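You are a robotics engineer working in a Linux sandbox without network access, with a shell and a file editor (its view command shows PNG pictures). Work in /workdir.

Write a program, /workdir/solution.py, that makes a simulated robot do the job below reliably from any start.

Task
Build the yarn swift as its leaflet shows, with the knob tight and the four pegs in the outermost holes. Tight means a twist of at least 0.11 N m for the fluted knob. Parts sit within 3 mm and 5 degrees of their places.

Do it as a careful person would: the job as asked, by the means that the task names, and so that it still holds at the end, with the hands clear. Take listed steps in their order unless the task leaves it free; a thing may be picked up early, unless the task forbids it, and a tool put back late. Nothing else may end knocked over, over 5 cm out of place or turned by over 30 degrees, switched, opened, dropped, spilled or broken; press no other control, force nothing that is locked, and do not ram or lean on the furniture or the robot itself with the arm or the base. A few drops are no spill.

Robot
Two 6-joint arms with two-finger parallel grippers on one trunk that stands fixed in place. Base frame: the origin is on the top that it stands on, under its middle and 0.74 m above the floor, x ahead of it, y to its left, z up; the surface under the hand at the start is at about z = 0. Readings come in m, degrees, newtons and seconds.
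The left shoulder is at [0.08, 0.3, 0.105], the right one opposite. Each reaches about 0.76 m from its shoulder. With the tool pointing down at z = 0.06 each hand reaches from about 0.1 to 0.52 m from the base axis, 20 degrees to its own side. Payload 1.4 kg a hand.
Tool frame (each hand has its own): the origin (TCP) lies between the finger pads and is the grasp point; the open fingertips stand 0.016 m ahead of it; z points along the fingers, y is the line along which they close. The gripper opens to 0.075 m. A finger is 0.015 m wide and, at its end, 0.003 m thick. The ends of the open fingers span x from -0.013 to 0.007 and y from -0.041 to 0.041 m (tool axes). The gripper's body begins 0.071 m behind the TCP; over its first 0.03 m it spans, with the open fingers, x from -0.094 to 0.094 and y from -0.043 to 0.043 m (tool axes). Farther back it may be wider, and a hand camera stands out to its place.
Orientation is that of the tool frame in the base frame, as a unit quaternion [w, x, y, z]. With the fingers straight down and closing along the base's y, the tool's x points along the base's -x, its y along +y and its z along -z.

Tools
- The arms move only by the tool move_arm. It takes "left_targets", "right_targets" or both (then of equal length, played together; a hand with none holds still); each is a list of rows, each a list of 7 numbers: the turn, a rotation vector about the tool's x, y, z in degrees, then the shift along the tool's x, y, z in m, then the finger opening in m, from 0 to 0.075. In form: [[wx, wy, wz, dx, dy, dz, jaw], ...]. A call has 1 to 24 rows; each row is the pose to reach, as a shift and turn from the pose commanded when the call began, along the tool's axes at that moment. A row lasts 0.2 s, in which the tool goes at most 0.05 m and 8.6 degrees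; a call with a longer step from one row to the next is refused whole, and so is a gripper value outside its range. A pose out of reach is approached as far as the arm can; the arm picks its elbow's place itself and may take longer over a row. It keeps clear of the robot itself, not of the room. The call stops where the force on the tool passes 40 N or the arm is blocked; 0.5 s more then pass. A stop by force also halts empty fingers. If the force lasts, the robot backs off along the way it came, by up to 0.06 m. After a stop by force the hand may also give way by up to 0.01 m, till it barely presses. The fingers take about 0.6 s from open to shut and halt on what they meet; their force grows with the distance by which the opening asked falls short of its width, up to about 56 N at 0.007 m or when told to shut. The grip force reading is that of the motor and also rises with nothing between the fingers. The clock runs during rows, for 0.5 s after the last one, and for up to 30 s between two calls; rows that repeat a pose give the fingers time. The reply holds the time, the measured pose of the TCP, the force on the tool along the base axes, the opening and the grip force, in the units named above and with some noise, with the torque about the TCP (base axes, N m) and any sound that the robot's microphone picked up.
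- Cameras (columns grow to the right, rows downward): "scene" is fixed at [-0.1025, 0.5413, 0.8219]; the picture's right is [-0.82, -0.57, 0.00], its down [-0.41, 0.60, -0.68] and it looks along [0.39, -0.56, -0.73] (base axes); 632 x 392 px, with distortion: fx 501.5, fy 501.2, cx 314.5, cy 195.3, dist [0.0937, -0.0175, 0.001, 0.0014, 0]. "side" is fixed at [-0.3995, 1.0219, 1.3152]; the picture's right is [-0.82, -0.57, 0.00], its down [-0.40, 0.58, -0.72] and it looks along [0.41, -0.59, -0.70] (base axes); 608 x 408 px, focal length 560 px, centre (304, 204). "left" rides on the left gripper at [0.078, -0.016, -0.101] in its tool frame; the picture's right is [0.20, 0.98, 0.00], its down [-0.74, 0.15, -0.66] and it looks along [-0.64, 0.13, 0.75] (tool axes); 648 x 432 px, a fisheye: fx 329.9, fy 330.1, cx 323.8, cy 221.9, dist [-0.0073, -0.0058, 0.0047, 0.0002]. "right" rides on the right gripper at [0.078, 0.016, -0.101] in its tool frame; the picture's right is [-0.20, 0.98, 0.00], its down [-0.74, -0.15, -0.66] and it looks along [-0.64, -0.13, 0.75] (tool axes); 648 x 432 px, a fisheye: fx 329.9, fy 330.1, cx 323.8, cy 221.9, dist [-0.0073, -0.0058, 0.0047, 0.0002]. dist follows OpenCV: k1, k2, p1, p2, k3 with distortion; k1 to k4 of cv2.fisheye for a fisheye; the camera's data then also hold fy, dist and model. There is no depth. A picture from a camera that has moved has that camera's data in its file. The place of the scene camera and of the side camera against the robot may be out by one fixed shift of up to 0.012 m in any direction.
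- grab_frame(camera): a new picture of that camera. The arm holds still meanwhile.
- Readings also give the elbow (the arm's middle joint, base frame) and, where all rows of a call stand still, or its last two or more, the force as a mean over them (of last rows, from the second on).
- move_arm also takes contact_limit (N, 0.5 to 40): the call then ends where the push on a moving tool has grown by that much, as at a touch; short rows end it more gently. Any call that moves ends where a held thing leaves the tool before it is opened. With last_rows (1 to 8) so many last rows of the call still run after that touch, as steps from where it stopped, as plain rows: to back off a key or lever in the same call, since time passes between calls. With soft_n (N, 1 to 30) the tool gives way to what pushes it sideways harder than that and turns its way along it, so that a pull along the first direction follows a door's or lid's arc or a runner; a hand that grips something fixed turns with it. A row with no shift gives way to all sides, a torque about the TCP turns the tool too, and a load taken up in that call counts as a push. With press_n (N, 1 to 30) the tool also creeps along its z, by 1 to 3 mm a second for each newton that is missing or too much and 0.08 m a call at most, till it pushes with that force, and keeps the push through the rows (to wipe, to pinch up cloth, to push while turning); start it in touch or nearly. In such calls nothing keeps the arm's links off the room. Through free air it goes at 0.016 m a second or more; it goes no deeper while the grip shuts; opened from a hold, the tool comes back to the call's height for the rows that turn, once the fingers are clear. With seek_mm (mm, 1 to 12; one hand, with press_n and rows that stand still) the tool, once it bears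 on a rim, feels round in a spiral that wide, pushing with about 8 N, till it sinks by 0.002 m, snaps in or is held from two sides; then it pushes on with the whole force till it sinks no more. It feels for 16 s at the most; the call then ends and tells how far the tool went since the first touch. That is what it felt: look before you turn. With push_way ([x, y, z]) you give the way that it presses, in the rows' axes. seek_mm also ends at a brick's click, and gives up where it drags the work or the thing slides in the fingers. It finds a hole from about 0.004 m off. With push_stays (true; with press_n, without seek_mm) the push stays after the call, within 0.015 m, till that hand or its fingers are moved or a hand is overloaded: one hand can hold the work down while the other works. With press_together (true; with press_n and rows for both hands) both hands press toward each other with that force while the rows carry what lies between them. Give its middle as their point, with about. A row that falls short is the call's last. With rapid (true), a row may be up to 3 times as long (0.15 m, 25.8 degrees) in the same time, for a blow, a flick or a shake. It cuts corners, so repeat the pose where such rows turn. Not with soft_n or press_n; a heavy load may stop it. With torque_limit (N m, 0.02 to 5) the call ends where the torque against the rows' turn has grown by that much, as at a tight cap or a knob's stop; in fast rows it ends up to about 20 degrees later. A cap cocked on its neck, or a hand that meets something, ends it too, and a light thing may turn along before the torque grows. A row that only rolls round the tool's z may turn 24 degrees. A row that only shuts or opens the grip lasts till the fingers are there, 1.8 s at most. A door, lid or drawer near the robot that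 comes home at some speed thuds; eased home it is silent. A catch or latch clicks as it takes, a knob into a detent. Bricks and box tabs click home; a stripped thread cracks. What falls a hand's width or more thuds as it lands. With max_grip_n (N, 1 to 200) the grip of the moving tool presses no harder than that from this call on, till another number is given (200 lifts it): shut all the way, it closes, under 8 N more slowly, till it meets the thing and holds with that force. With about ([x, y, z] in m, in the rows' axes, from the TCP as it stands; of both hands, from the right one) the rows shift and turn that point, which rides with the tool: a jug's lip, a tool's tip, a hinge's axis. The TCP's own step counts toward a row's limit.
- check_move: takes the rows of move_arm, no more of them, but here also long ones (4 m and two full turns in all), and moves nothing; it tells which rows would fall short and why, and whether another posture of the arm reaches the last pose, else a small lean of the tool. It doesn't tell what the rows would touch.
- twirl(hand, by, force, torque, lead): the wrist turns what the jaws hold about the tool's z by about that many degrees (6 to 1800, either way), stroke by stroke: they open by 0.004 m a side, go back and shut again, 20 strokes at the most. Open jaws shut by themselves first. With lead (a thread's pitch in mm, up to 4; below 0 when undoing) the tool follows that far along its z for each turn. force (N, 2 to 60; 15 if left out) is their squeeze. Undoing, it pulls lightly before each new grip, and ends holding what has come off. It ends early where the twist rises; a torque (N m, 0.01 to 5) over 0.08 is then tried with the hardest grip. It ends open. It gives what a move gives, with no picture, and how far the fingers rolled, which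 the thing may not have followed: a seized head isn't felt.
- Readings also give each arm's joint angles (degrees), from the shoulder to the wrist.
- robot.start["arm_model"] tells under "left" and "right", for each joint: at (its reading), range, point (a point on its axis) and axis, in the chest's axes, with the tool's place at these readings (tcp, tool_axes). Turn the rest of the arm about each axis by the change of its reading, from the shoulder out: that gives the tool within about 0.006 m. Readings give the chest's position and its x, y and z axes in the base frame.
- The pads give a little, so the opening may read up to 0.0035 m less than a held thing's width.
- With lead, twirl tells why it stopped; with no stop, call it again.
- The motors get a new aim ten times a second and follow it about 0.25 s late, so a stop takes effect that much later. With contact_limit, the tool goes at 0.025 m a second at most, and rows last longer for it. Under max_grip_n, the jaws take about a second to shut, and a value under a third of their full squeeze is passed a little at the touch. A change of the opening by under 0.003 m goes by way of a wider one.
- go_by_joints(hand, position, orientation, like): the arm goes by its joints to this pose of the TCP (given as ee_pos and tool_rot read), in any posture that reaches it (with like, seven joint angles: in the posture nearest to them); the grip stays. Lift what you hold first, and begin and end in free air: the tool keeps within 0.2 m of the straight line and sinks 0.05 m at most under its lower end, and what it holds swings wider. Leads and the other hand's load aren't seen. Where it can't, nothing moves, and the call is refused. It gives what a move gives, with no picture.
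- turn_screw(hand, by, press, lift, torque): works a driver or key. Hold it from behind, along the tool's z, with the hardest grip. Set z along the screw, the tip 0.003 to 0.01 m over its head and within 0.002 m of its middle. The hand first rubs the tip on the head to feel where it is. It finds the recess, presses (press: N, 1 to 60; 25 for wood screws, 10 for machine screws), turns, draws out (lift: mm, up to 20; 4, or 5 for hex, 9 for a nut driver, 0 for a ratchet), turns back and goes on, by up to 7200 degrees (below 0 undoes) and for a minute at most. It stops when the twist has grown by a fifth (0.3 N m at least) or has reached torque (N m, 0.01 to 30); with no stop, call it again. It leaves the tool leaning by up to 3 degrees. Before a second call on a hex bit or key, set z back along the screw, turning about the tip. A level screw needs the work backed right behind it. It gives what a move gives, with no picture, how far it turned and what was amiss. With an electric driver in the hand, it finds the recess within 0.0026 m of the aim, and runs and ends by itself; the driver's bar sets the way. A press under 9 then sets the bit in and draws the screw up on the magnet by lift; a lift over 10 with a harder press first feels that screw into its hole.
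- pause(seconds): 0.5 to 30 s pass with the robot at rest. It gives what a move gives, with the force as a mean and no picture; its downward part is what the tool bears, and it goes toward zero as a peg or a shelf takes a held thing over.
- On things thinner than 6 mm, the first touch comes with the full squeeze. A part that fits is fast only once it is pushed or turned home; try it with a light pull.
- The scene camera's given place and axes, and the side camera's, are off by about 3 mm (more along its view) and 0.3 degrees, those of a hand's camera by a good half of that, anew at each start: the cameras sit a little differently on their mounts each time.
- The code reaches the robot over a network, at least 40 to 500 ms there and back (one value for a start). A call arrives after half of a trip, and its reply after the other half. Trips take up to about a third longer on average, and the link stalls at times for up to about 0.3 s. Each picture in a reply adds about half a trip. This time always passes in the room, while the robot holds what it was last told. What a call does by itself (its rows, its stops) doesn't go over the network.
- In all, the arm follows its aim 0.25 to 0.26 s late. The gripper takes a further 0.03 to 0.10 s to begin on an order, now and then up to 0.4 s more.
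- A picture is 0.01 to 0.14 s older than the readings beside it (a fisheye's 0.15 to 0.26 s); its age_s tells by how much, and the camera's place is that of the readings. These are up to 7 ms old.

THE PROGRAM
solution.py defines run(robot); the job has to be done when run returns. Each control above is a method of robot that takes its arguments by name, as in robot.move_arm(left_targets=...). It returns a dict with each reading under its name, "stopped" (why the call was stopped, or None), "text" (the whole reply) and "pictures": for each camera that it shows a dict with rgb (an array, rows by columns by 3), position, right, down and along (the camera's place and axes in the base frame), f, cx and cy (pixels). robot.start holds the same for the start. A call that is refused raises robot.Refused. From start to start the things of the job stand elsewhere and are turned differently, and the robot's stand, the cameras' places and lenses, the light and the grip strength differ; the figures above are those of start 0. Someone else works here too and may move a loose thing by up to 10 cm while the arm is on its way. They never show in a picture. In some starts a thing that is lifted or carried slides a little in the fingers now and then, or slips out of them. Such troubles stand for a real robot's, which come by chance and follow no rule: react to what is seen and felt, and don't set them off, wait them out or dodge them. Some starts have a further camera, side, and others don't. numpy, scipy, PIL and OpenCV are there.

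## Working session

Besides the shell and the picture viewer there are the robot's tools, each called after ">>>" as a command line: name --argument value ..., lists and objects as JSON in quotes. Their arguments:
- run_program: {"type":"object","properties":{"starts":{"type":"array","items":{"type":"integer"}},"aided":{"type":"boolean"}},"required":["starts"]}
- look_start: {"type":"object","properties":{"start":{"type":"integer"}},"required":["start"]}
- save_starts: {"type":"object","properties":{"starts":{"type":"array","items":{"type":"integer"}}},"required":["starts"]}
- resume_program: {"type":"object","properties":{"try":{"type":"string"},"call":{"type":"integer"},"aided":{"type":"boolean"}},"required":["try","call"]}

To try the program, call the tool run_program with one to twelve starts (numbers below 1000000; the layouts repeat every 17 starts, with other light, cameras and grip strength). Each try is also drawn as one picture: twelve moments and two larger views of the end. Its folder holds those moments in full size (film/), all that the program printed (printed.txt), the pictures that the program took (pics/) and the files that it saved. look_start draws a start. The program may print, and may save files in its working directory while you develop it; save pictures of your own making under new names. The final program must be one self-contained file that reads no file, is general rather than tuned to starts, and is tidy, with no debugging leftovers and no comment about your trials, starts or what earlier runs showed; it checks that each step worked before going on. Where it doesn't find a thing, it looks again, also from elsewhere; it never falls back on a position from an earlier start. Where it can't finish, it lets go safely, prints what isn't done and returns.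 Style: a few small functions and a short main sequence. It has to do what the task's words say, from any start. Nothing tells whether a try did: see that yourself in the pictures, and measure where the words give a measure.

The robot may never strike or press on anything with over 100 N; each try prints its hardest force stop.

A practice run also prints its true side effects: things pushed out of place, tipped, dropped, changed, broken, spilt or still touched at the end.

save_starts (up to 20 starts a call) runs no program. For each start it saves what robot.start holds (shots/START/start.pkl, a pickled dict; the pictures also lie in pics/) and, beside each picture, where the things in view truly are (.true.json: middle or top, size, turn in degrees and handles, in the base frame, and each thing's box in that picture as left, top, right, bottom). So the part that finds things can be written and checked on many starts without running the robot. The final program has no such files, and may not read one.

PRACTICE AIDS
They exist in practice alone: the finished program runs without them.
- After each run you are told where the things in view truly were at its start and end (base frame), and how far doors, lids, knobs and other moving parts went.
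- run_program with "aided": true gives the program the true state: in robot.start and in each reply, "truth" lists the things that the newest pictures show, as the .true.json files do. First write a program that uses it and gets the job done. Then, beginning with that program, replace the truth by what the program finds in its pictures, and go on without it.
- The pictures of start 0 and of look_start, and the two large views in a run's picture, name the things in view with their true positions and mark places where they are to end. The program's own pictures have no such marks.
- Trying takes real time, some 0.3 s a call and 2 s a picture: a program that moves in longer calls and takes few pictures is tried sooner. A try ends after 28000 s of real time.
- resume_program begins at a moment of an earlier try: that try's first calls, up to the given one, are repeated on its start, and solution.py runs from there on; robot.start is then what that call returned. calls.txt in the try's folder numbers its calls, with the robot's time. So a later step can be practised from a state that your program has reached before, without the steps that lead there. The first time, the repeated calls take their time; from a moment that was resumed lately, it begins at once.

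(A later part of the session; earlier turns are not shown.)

View /workdir/pics/sc_a.png

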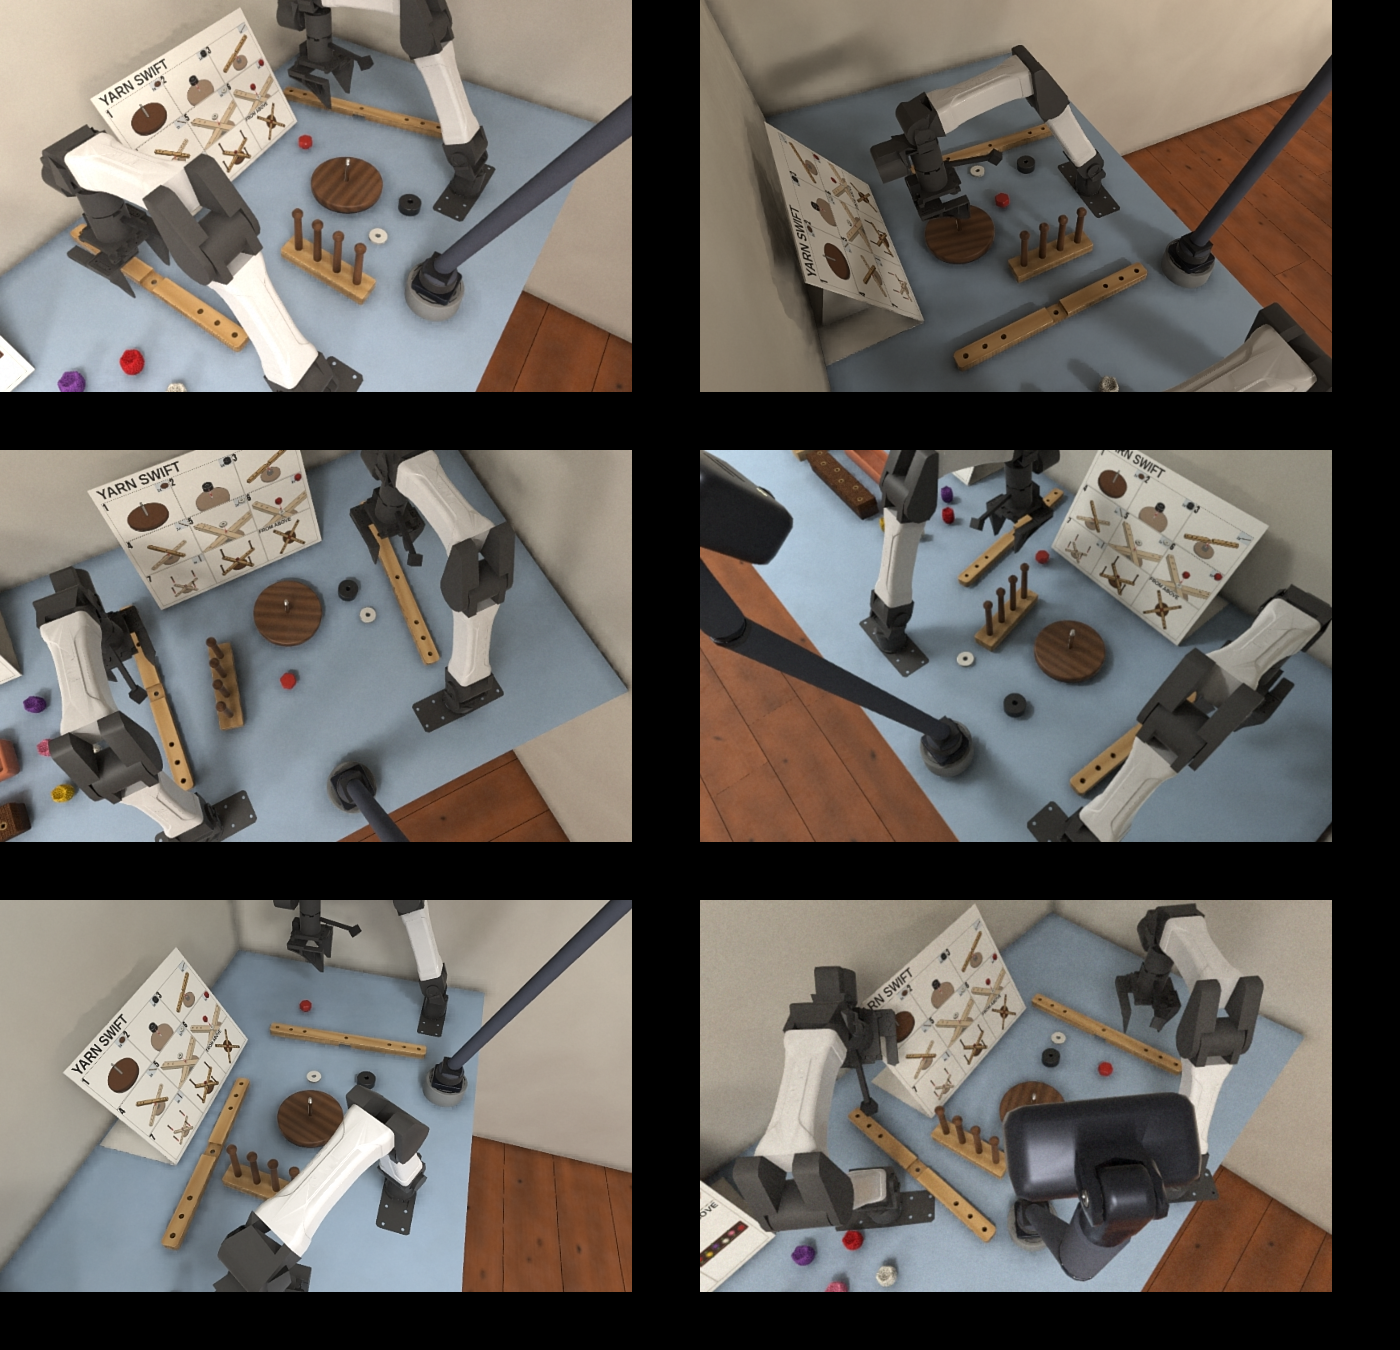

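View /workdir/pics/sc_b.png

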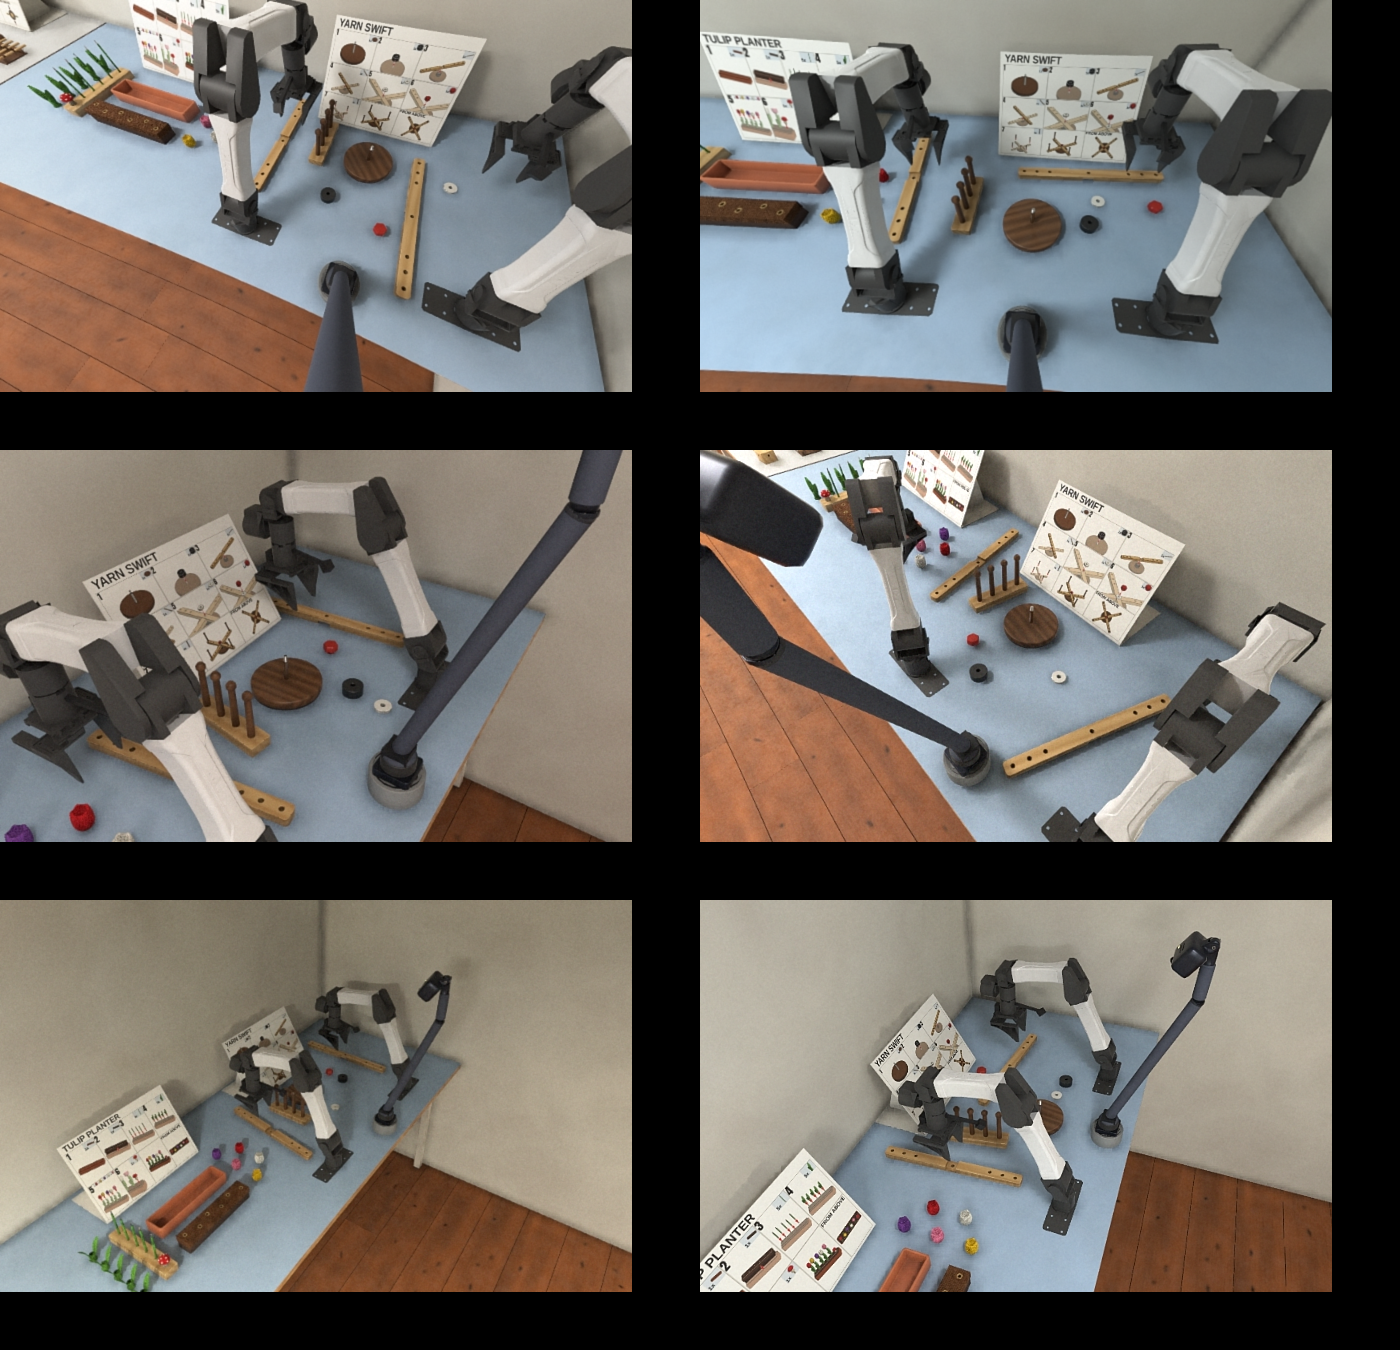

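View /workdir/pics/sc_c.png

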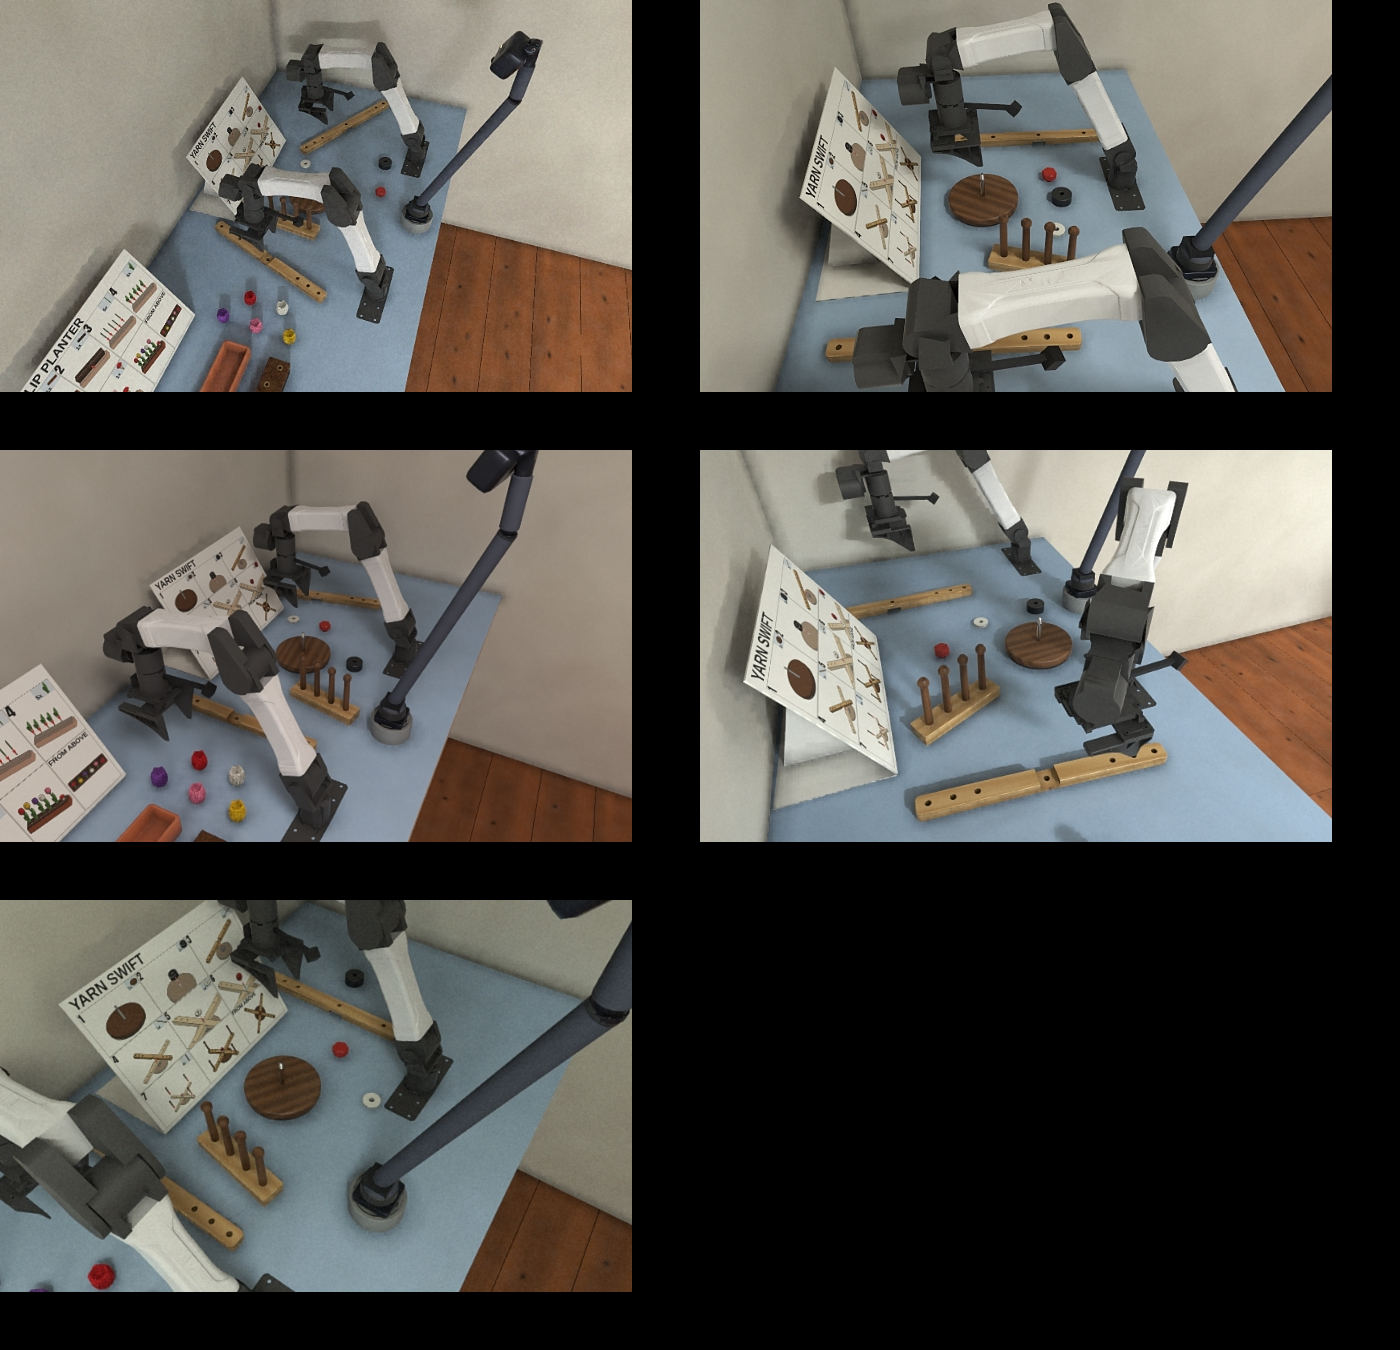

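```bash
mkdir -p /workdir/dev && cd /workdir && cat > dev/base.py <<'EOF'
import numpy as np, cv2, pickle, os, time
from scipy.spatial.transform import Rotation as Rot

def quat(q): return Rot.from_quat([q[1],q[2],q[3],q[0]]).as_matrix()
DOWN=np.diag([-1.,1,-1])
def Rz(a): return Rot.from_euler('z',a,degrees=True).as_matrix()
def Ry(a): return Rot.from_euler('y',a,degrees=True).as_matrix()
def Rx(a): return Rot.from_euler('x',a,degrees=True).as_matrix()
LOG=[]
class Hand:
    def __init__(s,robot,name):
        s.robot,s.name=robot,name
        s.take(robot.start); s.cp,s.cR=s.p.copy(),s.R.copy(); s.jaw=0.075
    def take(s,r):
        s.r=r; s.p=np.array(r[s.name+'_ee_pos']); s.R=quat(r[s.name+'_tool_rot'])
        s.f=np.array(r[s.name+'_wrist_force']); s.w=r[s.name+'_gripper_width']; s.q=np.array(r[s.name+'_joint angles'])
    def go(s,p=None,R=None,jaw=None,step=0.04,turn=8,hold=0,**kw):
        p=s.cp if p is None else np.array(p,float); R=s.cR if R is None else R
        if jaw is not None: s.jaw=jaw
        while True:
            d=s.cR.T@(p-s.cp); w=Rot.from_matrix(s.cR.T@R).as_rotvec(degrees=True)
            n=max(1,int(np.ceil(max(np.linalg.norm(d)/step,np.linalg.norm(w)/turn))))
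            m=min(n,24-hold)
            rows=[list(w*(i+1)/n)+list(d*(i+1)/n)+[s.jaw] for i in range(m)]
            rows+= [rows[-1]]*hold
            r=s.robot.move_arm(**{s.name+'_targets':[[float(x) for x in row] for row in rows]},**kw)
            s.cp=s.cp+s.cR@d*m/n; s.cR=s.cR@Rot.from_rotvec(w*m/n,degrees=True).as_matrix()
            s.take(r)
            if m==n or r['stopped']: break
        print(s.name,'t',r['time_s'],'cmd',s.cp.round(4),'err',((s.p-s.cp)*1000).round(1),'rot',Rot.from_matrix(s.R@s.cR.T).as_rotvec(degrees=True).round(2),'f',s.f,'w',s.w,'q',s.q,r['stopped'],list(r.get('pictures',{})))
        return r
def snap(robot,cam,tag):
    r=robot.grab_frame(camera=cam)
    LOG.append((tag,cam,r))
    return r
def dump(): pickle.dump(LOG,open('log.pkl','wb'))
EOF
cat dev/base.py > solution.py; cat >> solution.py <<'EOF'
def run(robot):
    print(os.getcwd(), [a for a in dir(robot) if not a.startswith('__')])
    print(robot.start.get('truth'))
    R=Hand(robot,'right'); L=Hand(robot,'left')
    r=R.go([0.398,-0.297,0.25],DOWN); print(r['text']); print(r.keys())
    R.go([0.33,-0.15,0.28],DOWN)
    r=snap(robot,'right','a'); print(r['text']); print(r.keys())
    R.go([0.38,-0.1,0.28],Ry(-20)@DOWN)
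    snap(robot,'right','b')
    R.go([0.44,-0.17,0.24],Ry(-20)@DOWN)
    snap(robot,'right','c')
    R.go([0.44,0.0,0.24],Ry(-20)@DOWN)
    snap(robot,'right','d')
    R.go([0.42,0.0,0.18],Ry(-10)@DOWN)
    snap(robot,'right','d')
    R.go([0.42,-0.15,0.18],Ry(-10)@DOWN)
    snap(robot,'right','d')
    R.go([0.279,-0.151,0.15],DOWN)
    snap(robot,'right','e')
    R.go([0.279,-0.151,0.11],DOWN)
    snap(robot,'right','e')
    r=snap(robot,'scene','e')
    print(r.get('truth'))
    dump()
EOF
```

```text
(no output)
```

>>> run_program --starts '[0]' --aided true

```text
start 0: the program ran to its end; ended at 14 s after 18 calls; force stops 1, the hardest at 40 N; side effects: none; picture: runs/002_start0/film.png
truly, at the start (base frame, m): swift foot middle [0.279, -0.151, 0.045], turned 93.0 degrees; thick spacer middle [0.135, -0.175, 0.011], turned -39.0 degrees; nylon washer middle [0.151, -0.067, 0.004], turned 127.0 degrees; lower swift arm middle [0.444, 0.27, 0.01], turned 180.0 degrees; upper swift arm middle [0.389, -0.4, 0.01], turned -168.0 degrees; swift peg middle [0.124, 0.064, 0.072], turned -92.0 degrees; swift peg middle [0.169, 0.063, 0.072], turned -92.0 degrees; swift peg middle [0.214, 0.062, 0.072], turned -92.0 degrees; swift peg middle [0.259, 0.06, 0.072], turned -92.0 degrees; fluted knob middle [0.437, -0.215, 0.013], turned -81.0 degrees; tulip bloom middle [0.35, 0.4, 0.02], turned -90.0 degrees; tulip bloom middle [0.4, 0.475, 0.02], turned -90.0 degrees; tulip bloom middle [0.25, 0.4, 0.02], turned -90.0 degrees; tulip bloom middle [0.3, 0.475, 0.02], turned -90.0 degrees; tulip bloom middle [0.2, 0.475, 0.02], turned -90.0 degrees; leaflet middle [0.601, -0.067, 0.133], turned -90.0 degrees
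truly, at the end (base frame, m): swift foot middle [0.279, -0.151, 0.045], turned 93.0 degrees; thick spacer middle [0.135, -0.175, 0.011], turned -39.0 degrees; nylon washer middle [0.151, -0.067, 0.004], turned 127.0 degrees; lower swift arm middle [0.444, 0.27, 0.01], turned 180.0 degrees; upper swift arm middle [0.389, -0.4, 0.01], turned -168.0 degrees; swift peg middle [0.124, 0.064, 0.072], turned -92.0 degrees; swift peg middle [0.169, 0.063, 0.072], turned -92.0 degrees; swift peg middle [0.214, 0.062, 0.072], turned -92.0 degrees; swift peg middle [0.259, 0.06, 0.072], turned -92.0 degrees; fluted knob middle [0.437, -0.215, 0.013], turned -81.0 degrees; tulip bloom middle [0.35, 0.4, 0.02], turned -90.0 degrees; tulip bloom middle [0.4, 0.475, 0.02], turned -90.0 degrees; tulip bloom middle [0.25, 0.4, 0.02], turned -90.0 degrees; tulip bloom middle [0.3, 0.475, 0.02], turned -90.0 degrees; tulip bloom middle [0.2, 0.475, 0.02], turned -90.0 degrees; leaflet middle [0.601, -0.067, 0.133], turned -90.0 degrees
t [-0.92 -8.26 -1.49] f [ 0.3 -1.1 -0.5] w 0.0749 q [ 12.3  11.4   0.  113.3  47.5  92.7  13.6] stopped in row 1 (right hand): the force on the tool passed its limit at 40 N (the readings are from after the stop); the commanded pose is now the measured one []
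[{'name': 'swift foot', 'centre': [0.279, -0.151, 0.045], 'size': [0.16, 0.16, 0.09], 'yaw': 93.0, 'tilt': 0, 'foot_top_z': [0.0, 0.09]}, {'name': 'thick spacer', 'centre': [0.135, -0.175, 0.011], 'size': [0.048, 0.048, 0.022], 'yaw': -39.0, 'tilt': 0, 'foot_top_z': [0.0, 0.022]}, {'name': 'nylon washer', 'centre': [0.151, -0.067, 0.004], 'size': [0.038, 0.038, 0.008], 'yaw': 127.0, 'tilt': 0, 'foot_top_z': [0.0, 0.008]}, {'name': 'lower swift arm', 'centre': [0.444, 0.27, 0.01], 'size': [0.44, 0.034, 0.02], 'yaw': 180.0, 'tilt': 0, 'foot_top_z': [0.0, 0.02]}, {'name': 'upper swift arm', 'centre': [0.389, -0.4, 0.01], 'size': [0.44, 0.034, 0.02], 'yaw': -168.0, 'tilt': 0, 'foot_top_z': [0.0, 0.02]}, {'name': 'swift peg', 'centre': [0.124, 0.064, 0.072], 'size': [0.021, 0.021, 0.125], 'yaw': -92.0, 'tilt': 0, 'foot_top_z': [0.009, 0.134]}, {'name': 'swift peg', 'centre': [0.169, 0.063, 0.072], 'size': [0.021, 0.021, 0.125], 'yaw': -92.0, 'tilt': 0, 'foot_top_z': [0.009, 0.134]}, {'name': 'swift peg', 'centre': [0.214, 0.062, 0.072], 'size': [0.021, 0.021, 0.125], 'yaw': -92.0, 'tilt': 0, 'foot_top_z': [0.009, 0.134]}, {'name': 'swift peg', 'centre': [0.259, 0.06, 0.072], 'size': [0.021, 0.021, 0.125], 'yaw': -92.0, 'tilt': 0, 'foot_top_z': [0.009, 0.134]}, {'name': 'fluted knob', 'centre': [0.437, -0.215, 0.013], 'size': [0.036, 0.036, 0.026], 'yaw': -81.0, 'tilt': 0, 'foot_top_z': [0.0, 0.026]}, {'name': 'tulip bloom', 'centre': [0.35, 0.4, 0.02], 'size': [0.034, 0.034, 0.04], 'yaw': -90.0, 'tilt': 0, 'foot_top_z': [0.0, 0.04]}, {'name': 'tulip bloom', 'centre': [0.4, 0.475, 0.02], 'size': [0.034, 0.034, 0.04], 'yaw': -90.0, 'tilt': 0, 'foot_top_z': [0.0, 0.04]}, {'name': 'tulip bloom', 'centre': [0.25, 0.4, 0.02], 'size': [0.034, 0.034, 0.04], 'yaw': -90.0, 'tilt': 0, 'foot_top_z':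 [0.0, 0.04]}, {'name': 'tulip bloom', 'centre': [0.3, 0.475, 0.02], 'size': [0.034, 0.034, 0.04], 'yaw': -90.0, 'tilt': 0, 'foot_top_z': [0.0, 0.04]}, {'name': 'tulip bloom', 'centre': [0.2, 0.475, 0.02], 'size': [0.034, 0.034, 0.04], 'yaw': -90.0, 'tilt': 0, 'foot_top_z': [0.0, 0.04]}, {'name': 'leaflet', 'centre': [0.601, -0.067, 0.133], 'size': [0.42, 0.193, 0.265], 'yaw': -90.0, 'tilt': 0, 'foot_top_z': [0.0, 0.265]}]
```

```bash
cd /workdir; ls -R runs | head -60; cat runs/002_start0/printed.txt | cut -c1-600; cat runs/002_start0/calls.txt | cut -c1-300
```

```text
runs:
002_start0

runs/002_start0:
calls.txt
film
film.png
log.pkl
pics
printed.txt
solution.py

runs/002_start0/film:
00_0s.png
01_0s.png
02_5s.png
03_5s.png
04_5s.png
05_10s.png
06_10s.png
07_13s.png
08_13s.png
09_13s.png
10_14s.png
11_14s.png

runs/002_start0/pics:
000_left.json
000_left.png
000_right.json
000_right.png
000_scene.json
000_scene.png
000_side.json
000_side.png
003_right.json
003_right.png
005_right.json
005_right.png
008_right.json
008_right.png
010_right.json
010_right.png
012_right.json
012_right.png
014_right.json
014_right.png
017_right.json
017_right.png
019_right.json
019_right.png
020_scene.json
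020_scene.png
/workdir/runs/002_start0 ['Refused', '_answer', '_n', 'start']
[{'name': 'swift foot', 'centre': [0.279, -0.151, 0.045], 'size': [0.16, 0.16, 0.09], 'yaw': 93.0, 'tilt': 0, 'foot_top_z': [0.0, 0.09]}, {'name': 'thick spacer', 'centre': [0.135, -0.175, 0.011], 'size': [0.048, 0.048, 0.022], 'yaw': -39.0, 'tilt': 0, 'foot_top_z': [0.0, 0.022]}, {'name': 'nylon washer', 'centre': [0.151, -0.067, 0.004], 'size': [0.038, 0.038, 0.008], 'yaw': 127.0, 'tilt': 0, 'foot_top_z': [0.0, 0.008]}, {'name': 'lower swift arm', 'centre': [0.444, 0.27, 0.01], 'size': [0.44, 0.034, 0.02], 'yaw': 180.0, 'tilt': 0, 'foot_top_z': [0.0, 0.02]}, {'name': 'upper swift arm', 'cent
right t 0.8 cmd [ 0.398 -0.297  0.25 ] err [  10.6    1.5 -105.8] rot [ 0.34 -1.6   0.34] f [-5.3 -0.4 -5.4] w 0.0749 q [ 0.5 26.4  0.  67.2 84.7 89.7  0.2] None []
time_s: 0.8
left_ee_pos: [0.398, 0.2971, 0.1057]
left_tool_rot: [-0.009, 0.0, 1.0, -0.002]
left_wrist_force: [0.4, -0.1, -0.8]
left_wrist_torque: [0.04, 0.01, -0.01]
left_gripper_width: 0.0749
left_grip_force: 0.0
left_joint angles: [0.4, 25.6, 0.0, 77.7, 77.7, 89.8, 0.3]
left_elbow: [0.194, 0.2989, 0.3429]
right_ee_pos: [0.4086, -0.2955, 0.1442]
right_tool_rot: [0.014, -0.003, 1.0, 0.003]
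right_wrist_force: [-5.3, -0.4, -5.4]
right_wrist_torque: [0.02, -0.37, 0.0]
right_gripper_width: 0.0749
right_grip_force: 0.1
right_joint angles: [0.5, 26.4, 0.0, 67.2, 84.7, 89.7, 0.2]
right_elbow: [0.1981, -0.2991, 0.3409]
right hand out of reach, approached as far as the arm can: row 1 (row 1: joint 4 at its end (1 is at the shoulder); short by 0.004 m and 0.0 degrees)
right joints allow a turn about the tool's z of: [120.0, -120.0]
chest position: [-0.0, 0.0001, 0.105]
chest axes: [[1.0, 0.0, 0.0], [0.0, 1.0, 0.0], [0.0, 0.0, 1.0]]
dict_keys(['stopped', 'text', 'time_s', 'left_ee_pos', 'left_tool_rot', 'left_wrist_force', 'left_wrist_torque', 'left_gripper_width', 'left_grip_force', 'left_joint angles', 'left_elbow', 'right_ee_pos', 'right_tool_rot', 'right_wrist_force', 'right_wrist_torque', 'right_gripper_width', 'right_grip_force', 'right_joint angles', 'right_elbow', 'right hand out of reach, approached as far as the arm can', "right joints allow a turn about the tool's z of", 'chest position', 'chest axes', 'truth', 'pictures'])
right t 2.1 cmd [ 0.33 -0.15  0.28] err [  44.7  -76.2 -121.7] rot [ 0.8  -1.38 -0.11] f [ 1.9 -0.6 -0.1] w 0.0749 q [11.4 20.3  0.  72.7 85.4 89.5 11.4] None []
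taken
dict_keys(['stopped', 'text', 'taken', 'truth', 'pictures'])
right t 3.6 cmd [ 0.38 -0.1   0.28] err [  35.4  -78.3 -120.9] rot [0.32 1.36 0.17] f [2.2 0.4 0.6] w 0.0749 q [19.4 16.1  0.  77.9 68.2 95.8 18.3] None []
right t 5.1 cmd [ 0.44 -0.17  0.24] err [  35.4  -78.  -119.5] rot [0.23 0.66 0.04] f [-7.1 -0.9 -3. ] w 0.0749 q [ 7.3 24.4  0.  75.7 60.7 92.2  6.9] None []
right t 7.1 cmd [0.44 0.   0.24] err [  34.1  -78.  -119. ] rot [0.52 0.66 0.33] f [-6.  -4.  -2.6] w 0.0749 q [28.8 39.7  0.  51.4 71.5 98.6 27.3] None []
right t 8.4 cmd [0.42 0.   0.18] err [  33.3  -76.1 -118. ] rot [0.43 0.24 0.38] f [7.8 4.9 2.3] w 0.0749 q [28.6 43.6  0.  57.9 69.8 94.2 27.9] None []
right t 10.1 cmd [ 0.42 -0.15  0.18] err [  35.2  -78.9 -122.7] rot [-0.01  0.71  0.11] f [6.4 1.3 0.8] w 0.0749 q [ 9.8 30.9  0.  79.7 60.3 91.5  9.6] None []
right t 11.8 cmd [ 0.279 -0.151  0.15 ] err [  63.8  -80.8 -109.1] rot [-0.11 -6.54 -1.15] f [ 7.1 -2.6  5.2] w 0.0749 q [ 12.5  10.4   0.  111.9  51.4  91.6  13.6] None []
right t 13.0 cmd [ 0.279 -0.151  0.11 ] err [ 72.  -83.  -80.1] rot [-0.92 -8.26 -1.49] f [ 0.3 -1.1 -0.5] w 0.0749 q [ 12.3  11.4   0.  113.3  47.5  92.7  13.6] stopped in row 1 (right hand): the force on the tool passed its limit at 40 N (the readings are from after the stop); the commanded pose is now the measured one []
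[{'name': 'swift foot', 'centre': [0.279, -0.151, 0.045], 'size': [0.16, 0.16, 0.09], 'yaw': 93.0, 'tilt': 0, 'foot_top_z': [0.0, 0.09]}, {'name': 'thick spacer', 'centre': [0.135, -0.175, 0.011], 'size': [0.048, 0.048, 0.022], 'yaw': -39.0, 'tilt': 0, 'foot_top_z': [0.0, 0.022]}, {'name': 'nylon washer', 'centre': [0.151, -0.067, 0.004], 'size': [0.038, 0.038, 0.008], 'yaw': 127.0, 'tilt': 0, 'foot_top_z': [0.0, 0.008]}, {'name': 'lower swift arm', 'centre': [0.444, 0.27, 0.01], 'size': [0.44, 0.034, 0.02], 'yaw': 180.0, 'tilt': 0, 'foot_top_z': [0.0, 0.02]}, {'name': 'upper swift arm', 'cent
1 0.8 s move_arm
2 2.1 s move_arm
3 2.3 s grab_frame
4 3.6 s move_arm
5 3.8 s grab_frame
6 5.1 s move_arm
7 5.3 s grab_frame
8 7.1 s move_arm
9 7.2 s grab_frame
10 8.4 s move_arm
11 8.5 s grab_frame
12 10.1 s move_arm
13 10.2 s grab_frame
14 11.8 s move_arm
15 11.9 s grab_frame
16 13.0 s move_arm
17 13.2 s grab_frame
18 13.4 s grab_frame
```

View /workdir/runs/002_start0/film.png

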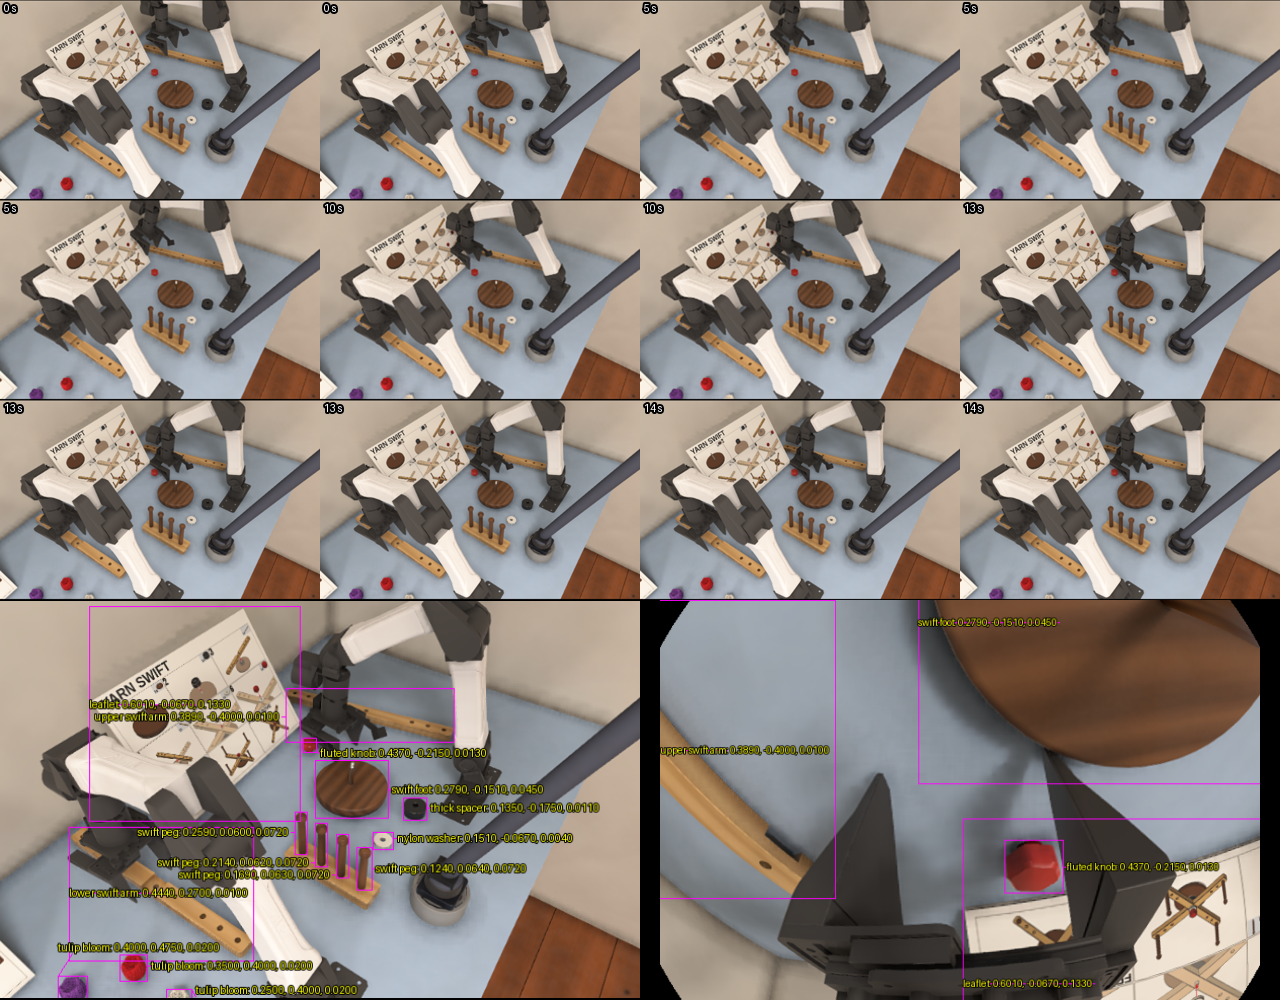

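```bash
cd /workdir; cat > dev/mont.py <<'EOF'
import sys
from PIL import Image, ImageDraw
def mont(files,out,cols=2,rot=True,scale=1.0):
    ims=[]
    for f in files:
        im=Image.open(f).convert('RGB')
        if rot and ('left' in f or 'right' in f): im=im.rotate(180)
        if scale!=1: im=im.resize((int(im.width*scale),int(im.height*scale)),Image.LANCZOS)
        ImageDraw.Draw(im).text((3,3),f.split('/')[-1],fill=(255,255,0))
        ims.append(im)
    w=max(i.width for i in ims); h=max(i.height for i in ims)
    M=Image.new('RGB',(w*cols,h*((len(ims)+cols-1)//cols)))
    for k,im in enumerate(ims): M.paste(im,((k%cols)*w,(k//cols)*h))
    M.save(out)
if __name__=='__main__':
    mont(sys.argv[4:],sys.argv[1],int(sys.argv[2]),True,float(sys.argv[3]))
EOF
python3 dev/mont.py pics/m.png 2 1 runs/002_start0/pics/0{05,08,10,12,14,17}_right.png
```

```text
(no output)
```

View /workdir/pics/m.png

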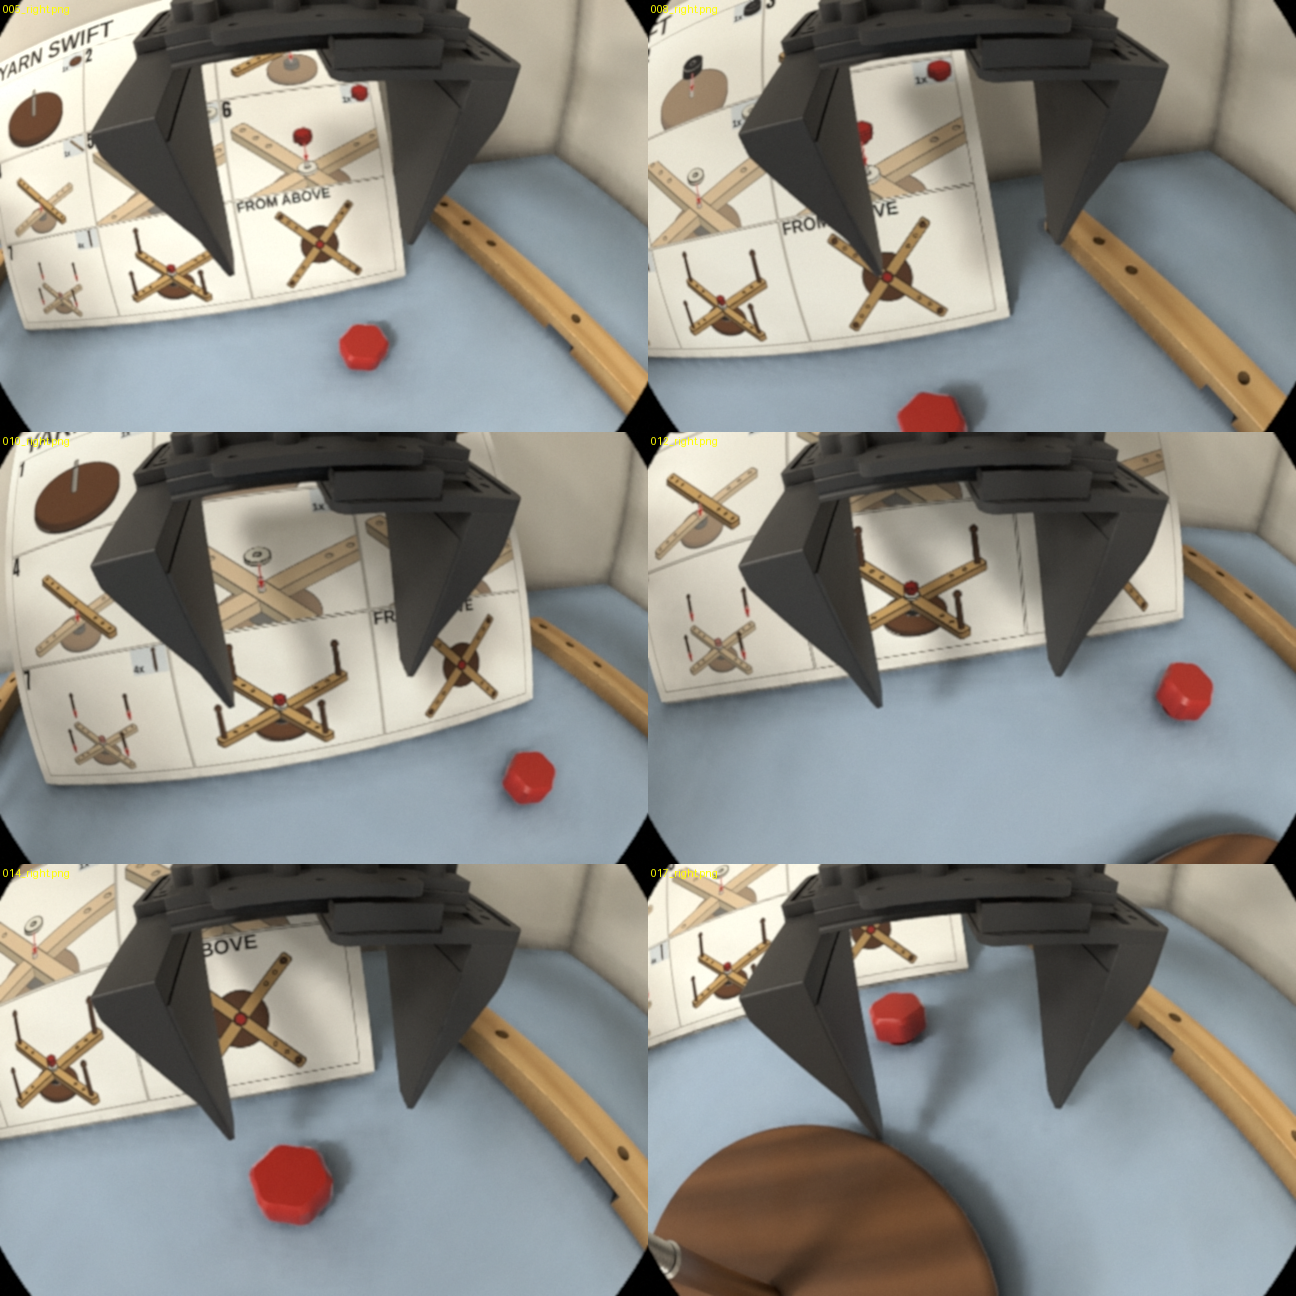

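```bash
cd /workdir; cat > dev/kin0.py <<'EOF'
import pickle, numpy as np
from scipy.spatial.transform import Rotation as Rot
np.set_printoptions(precision=4,suppress=True,linewidth=160)
for s in (0,4,5,9,15):
  d=pickle.load(open(f'shots/{s}/start.pkl','rb'))
  for side in ('left','right'):
    m=d['arm_model'][side]
    at=np.array(m['at']); P=np.array(m['point']); A=np.array(m['axis'])
    zero=np.array([0,0,0,90,90,90,0.])
    T=np.eye(4); pts=[];axs=[]
    for j in range(7):
        if j==2: continue
        pts.append(T[:3,:3]@P[j]+T[:3,3]); axs.append(T[:3,:3]@A[j])
        R=Rot.from_rotvec(A[j]/np.linalg.norm(A[j])*np.radians(zero[j]-at[j])).as_matrix()
        E=np.eye(4);E[:3,:3]=R;E[:3,3]=P[j]-R@P[j]
        T=T@E
    print(s,side,np.array(pts).ravel(),'tcp',T[:3,:3]@m['tcp']+T[:3,3])
    if s==0: print(np.array(axs), T[:3,:3]@np.array(m['tool_axes']).T, m['range'])
EOF
python3 dev/kin0.py
```

```text
0 left [ 0.06    0.3    -0.0409  0.08    0.3     0.      0.08    0.3     0.264   0.325   0.3     0.3241  0.3645  0.3     0.2501  0.325   0.3     0.2148] tcp [0.281  0.3    0.0838]
[[ 0.  0. -1.]
 [-0.  1.  0.]
 [-0.  1. -0.]
 [-0.  1.  0.]
 [ 1.  0.  0.]
 [-0.  0.  1.]] [[-1. -0.  0.]
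 [ 0.  1. -0.]
 [-0. -0. -1.]] [[-148.0, 173.0], [-88.0, 118.0], [0.0, 0.0], [2.0, 175.0], [-88.0, 88.0], [2.0, 178.0], [-118.0, 118.0]]
0 right [ 0.06   -0.3    -0.0409  0.08   -0.2999  0.      0.08   -0.3     0.264   0.325  -0.3     0.324   0.3645 -0.3     0.25    0.3249 -0.3     0.2148] tcp [ 0.2809 -0.3     0.0838]
[[ 0.      0.      1.    ]
 [-0.      1.      0.    ]
 [-0.      1.      0.    ]
 [-0.      1.     -0.    ]
 [-1.     -0.     -0.    ]
 [ 0.0001 -0.0001 -1.    ]] [[-1.      0.      0.0001]
 [-0.      1.     -0.0001]
 [-0.     -0.0001 -1.    ]] [[-148.0, 173.0], [-88.0, 118.0], [0.0, 0.0], [2.0, 175.0], [-88.0, 88.0], [2.0, 178.0], [-118.0, 118.0]]
4 left [ 0.06    0.3    -0.0409  0.08    0.3     0.      0.08    0.3     0.264   0.3251  0.3     0.324   0.3645  0.2999  0.2501  0.325   0.3     0.2147] tcp [0.281  0.3    0.0837]
4 right [ 0.06   -0.3    -0.0409  0.08   -0.3     0.      0.08   -0.2999  0.2641  0.3249 -0.3     0.3241  0.3645 -0.3     0.25    0.325  -0.3     0.2147] tcp [ 0.281  -0.3     0.0838]
5 left [ 0.06    0.3    -0.0409  0.08    0.3     0.      0.08    0.3     0.264   0.3251  0.3     0.324   0.3645  0.2999  0.2501  0.3251  0.3     0.2147] tcp [0.281  0.3    0.0837]
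5 right [ 0.06   -0.3    -0.0409  0.08   -0.2999 -0.      0.0799 -0.3     0.264   0.325  -0.3     0.3241  0.3644 -0.3     0.25    0.3249 -0.3     0.2147] tcp [ 0.2809 -0.3     0.0837]
9 left [ 0.06    0.3    -0.0409  0.08    0.3     0.      0.0799  0.3     0.264   0.325   0.2999  0.3241  0.3645  0.2999  0.25    0.3249  0.3     0.2148] tcp [0.281  0.3    0.0837]
9 right [ 0.06   -0.3    -0.0409  0.08   -0.3     0.      0.08   -0.3     0.264   0.325  -0.3     0.324   0.3644 -0.3     0.25    0.325  -0.3     0.2148] tcp [ 0.281  -0.3     0.0838]
15 left [ 0.06    0.3    -0.0409  0.08    0.3    -0.      0.08    0.2999  0.264   0.325   0.3     0.3241  0.3645  0.3     0.25    0.325   0.3     0.2148] tcp [0.281  0.3    0.0838]
15 right [ 0.06   -0.3    -0.0409  0.08   -0.2999 -0.      0.08   -0.3     0.2641  0.325  -0.3     0.3241  0.3645 -0.3     0.2501  0.325  -0.3     0.2147] tcp [ 0.281  -0.3     0.0837]
```

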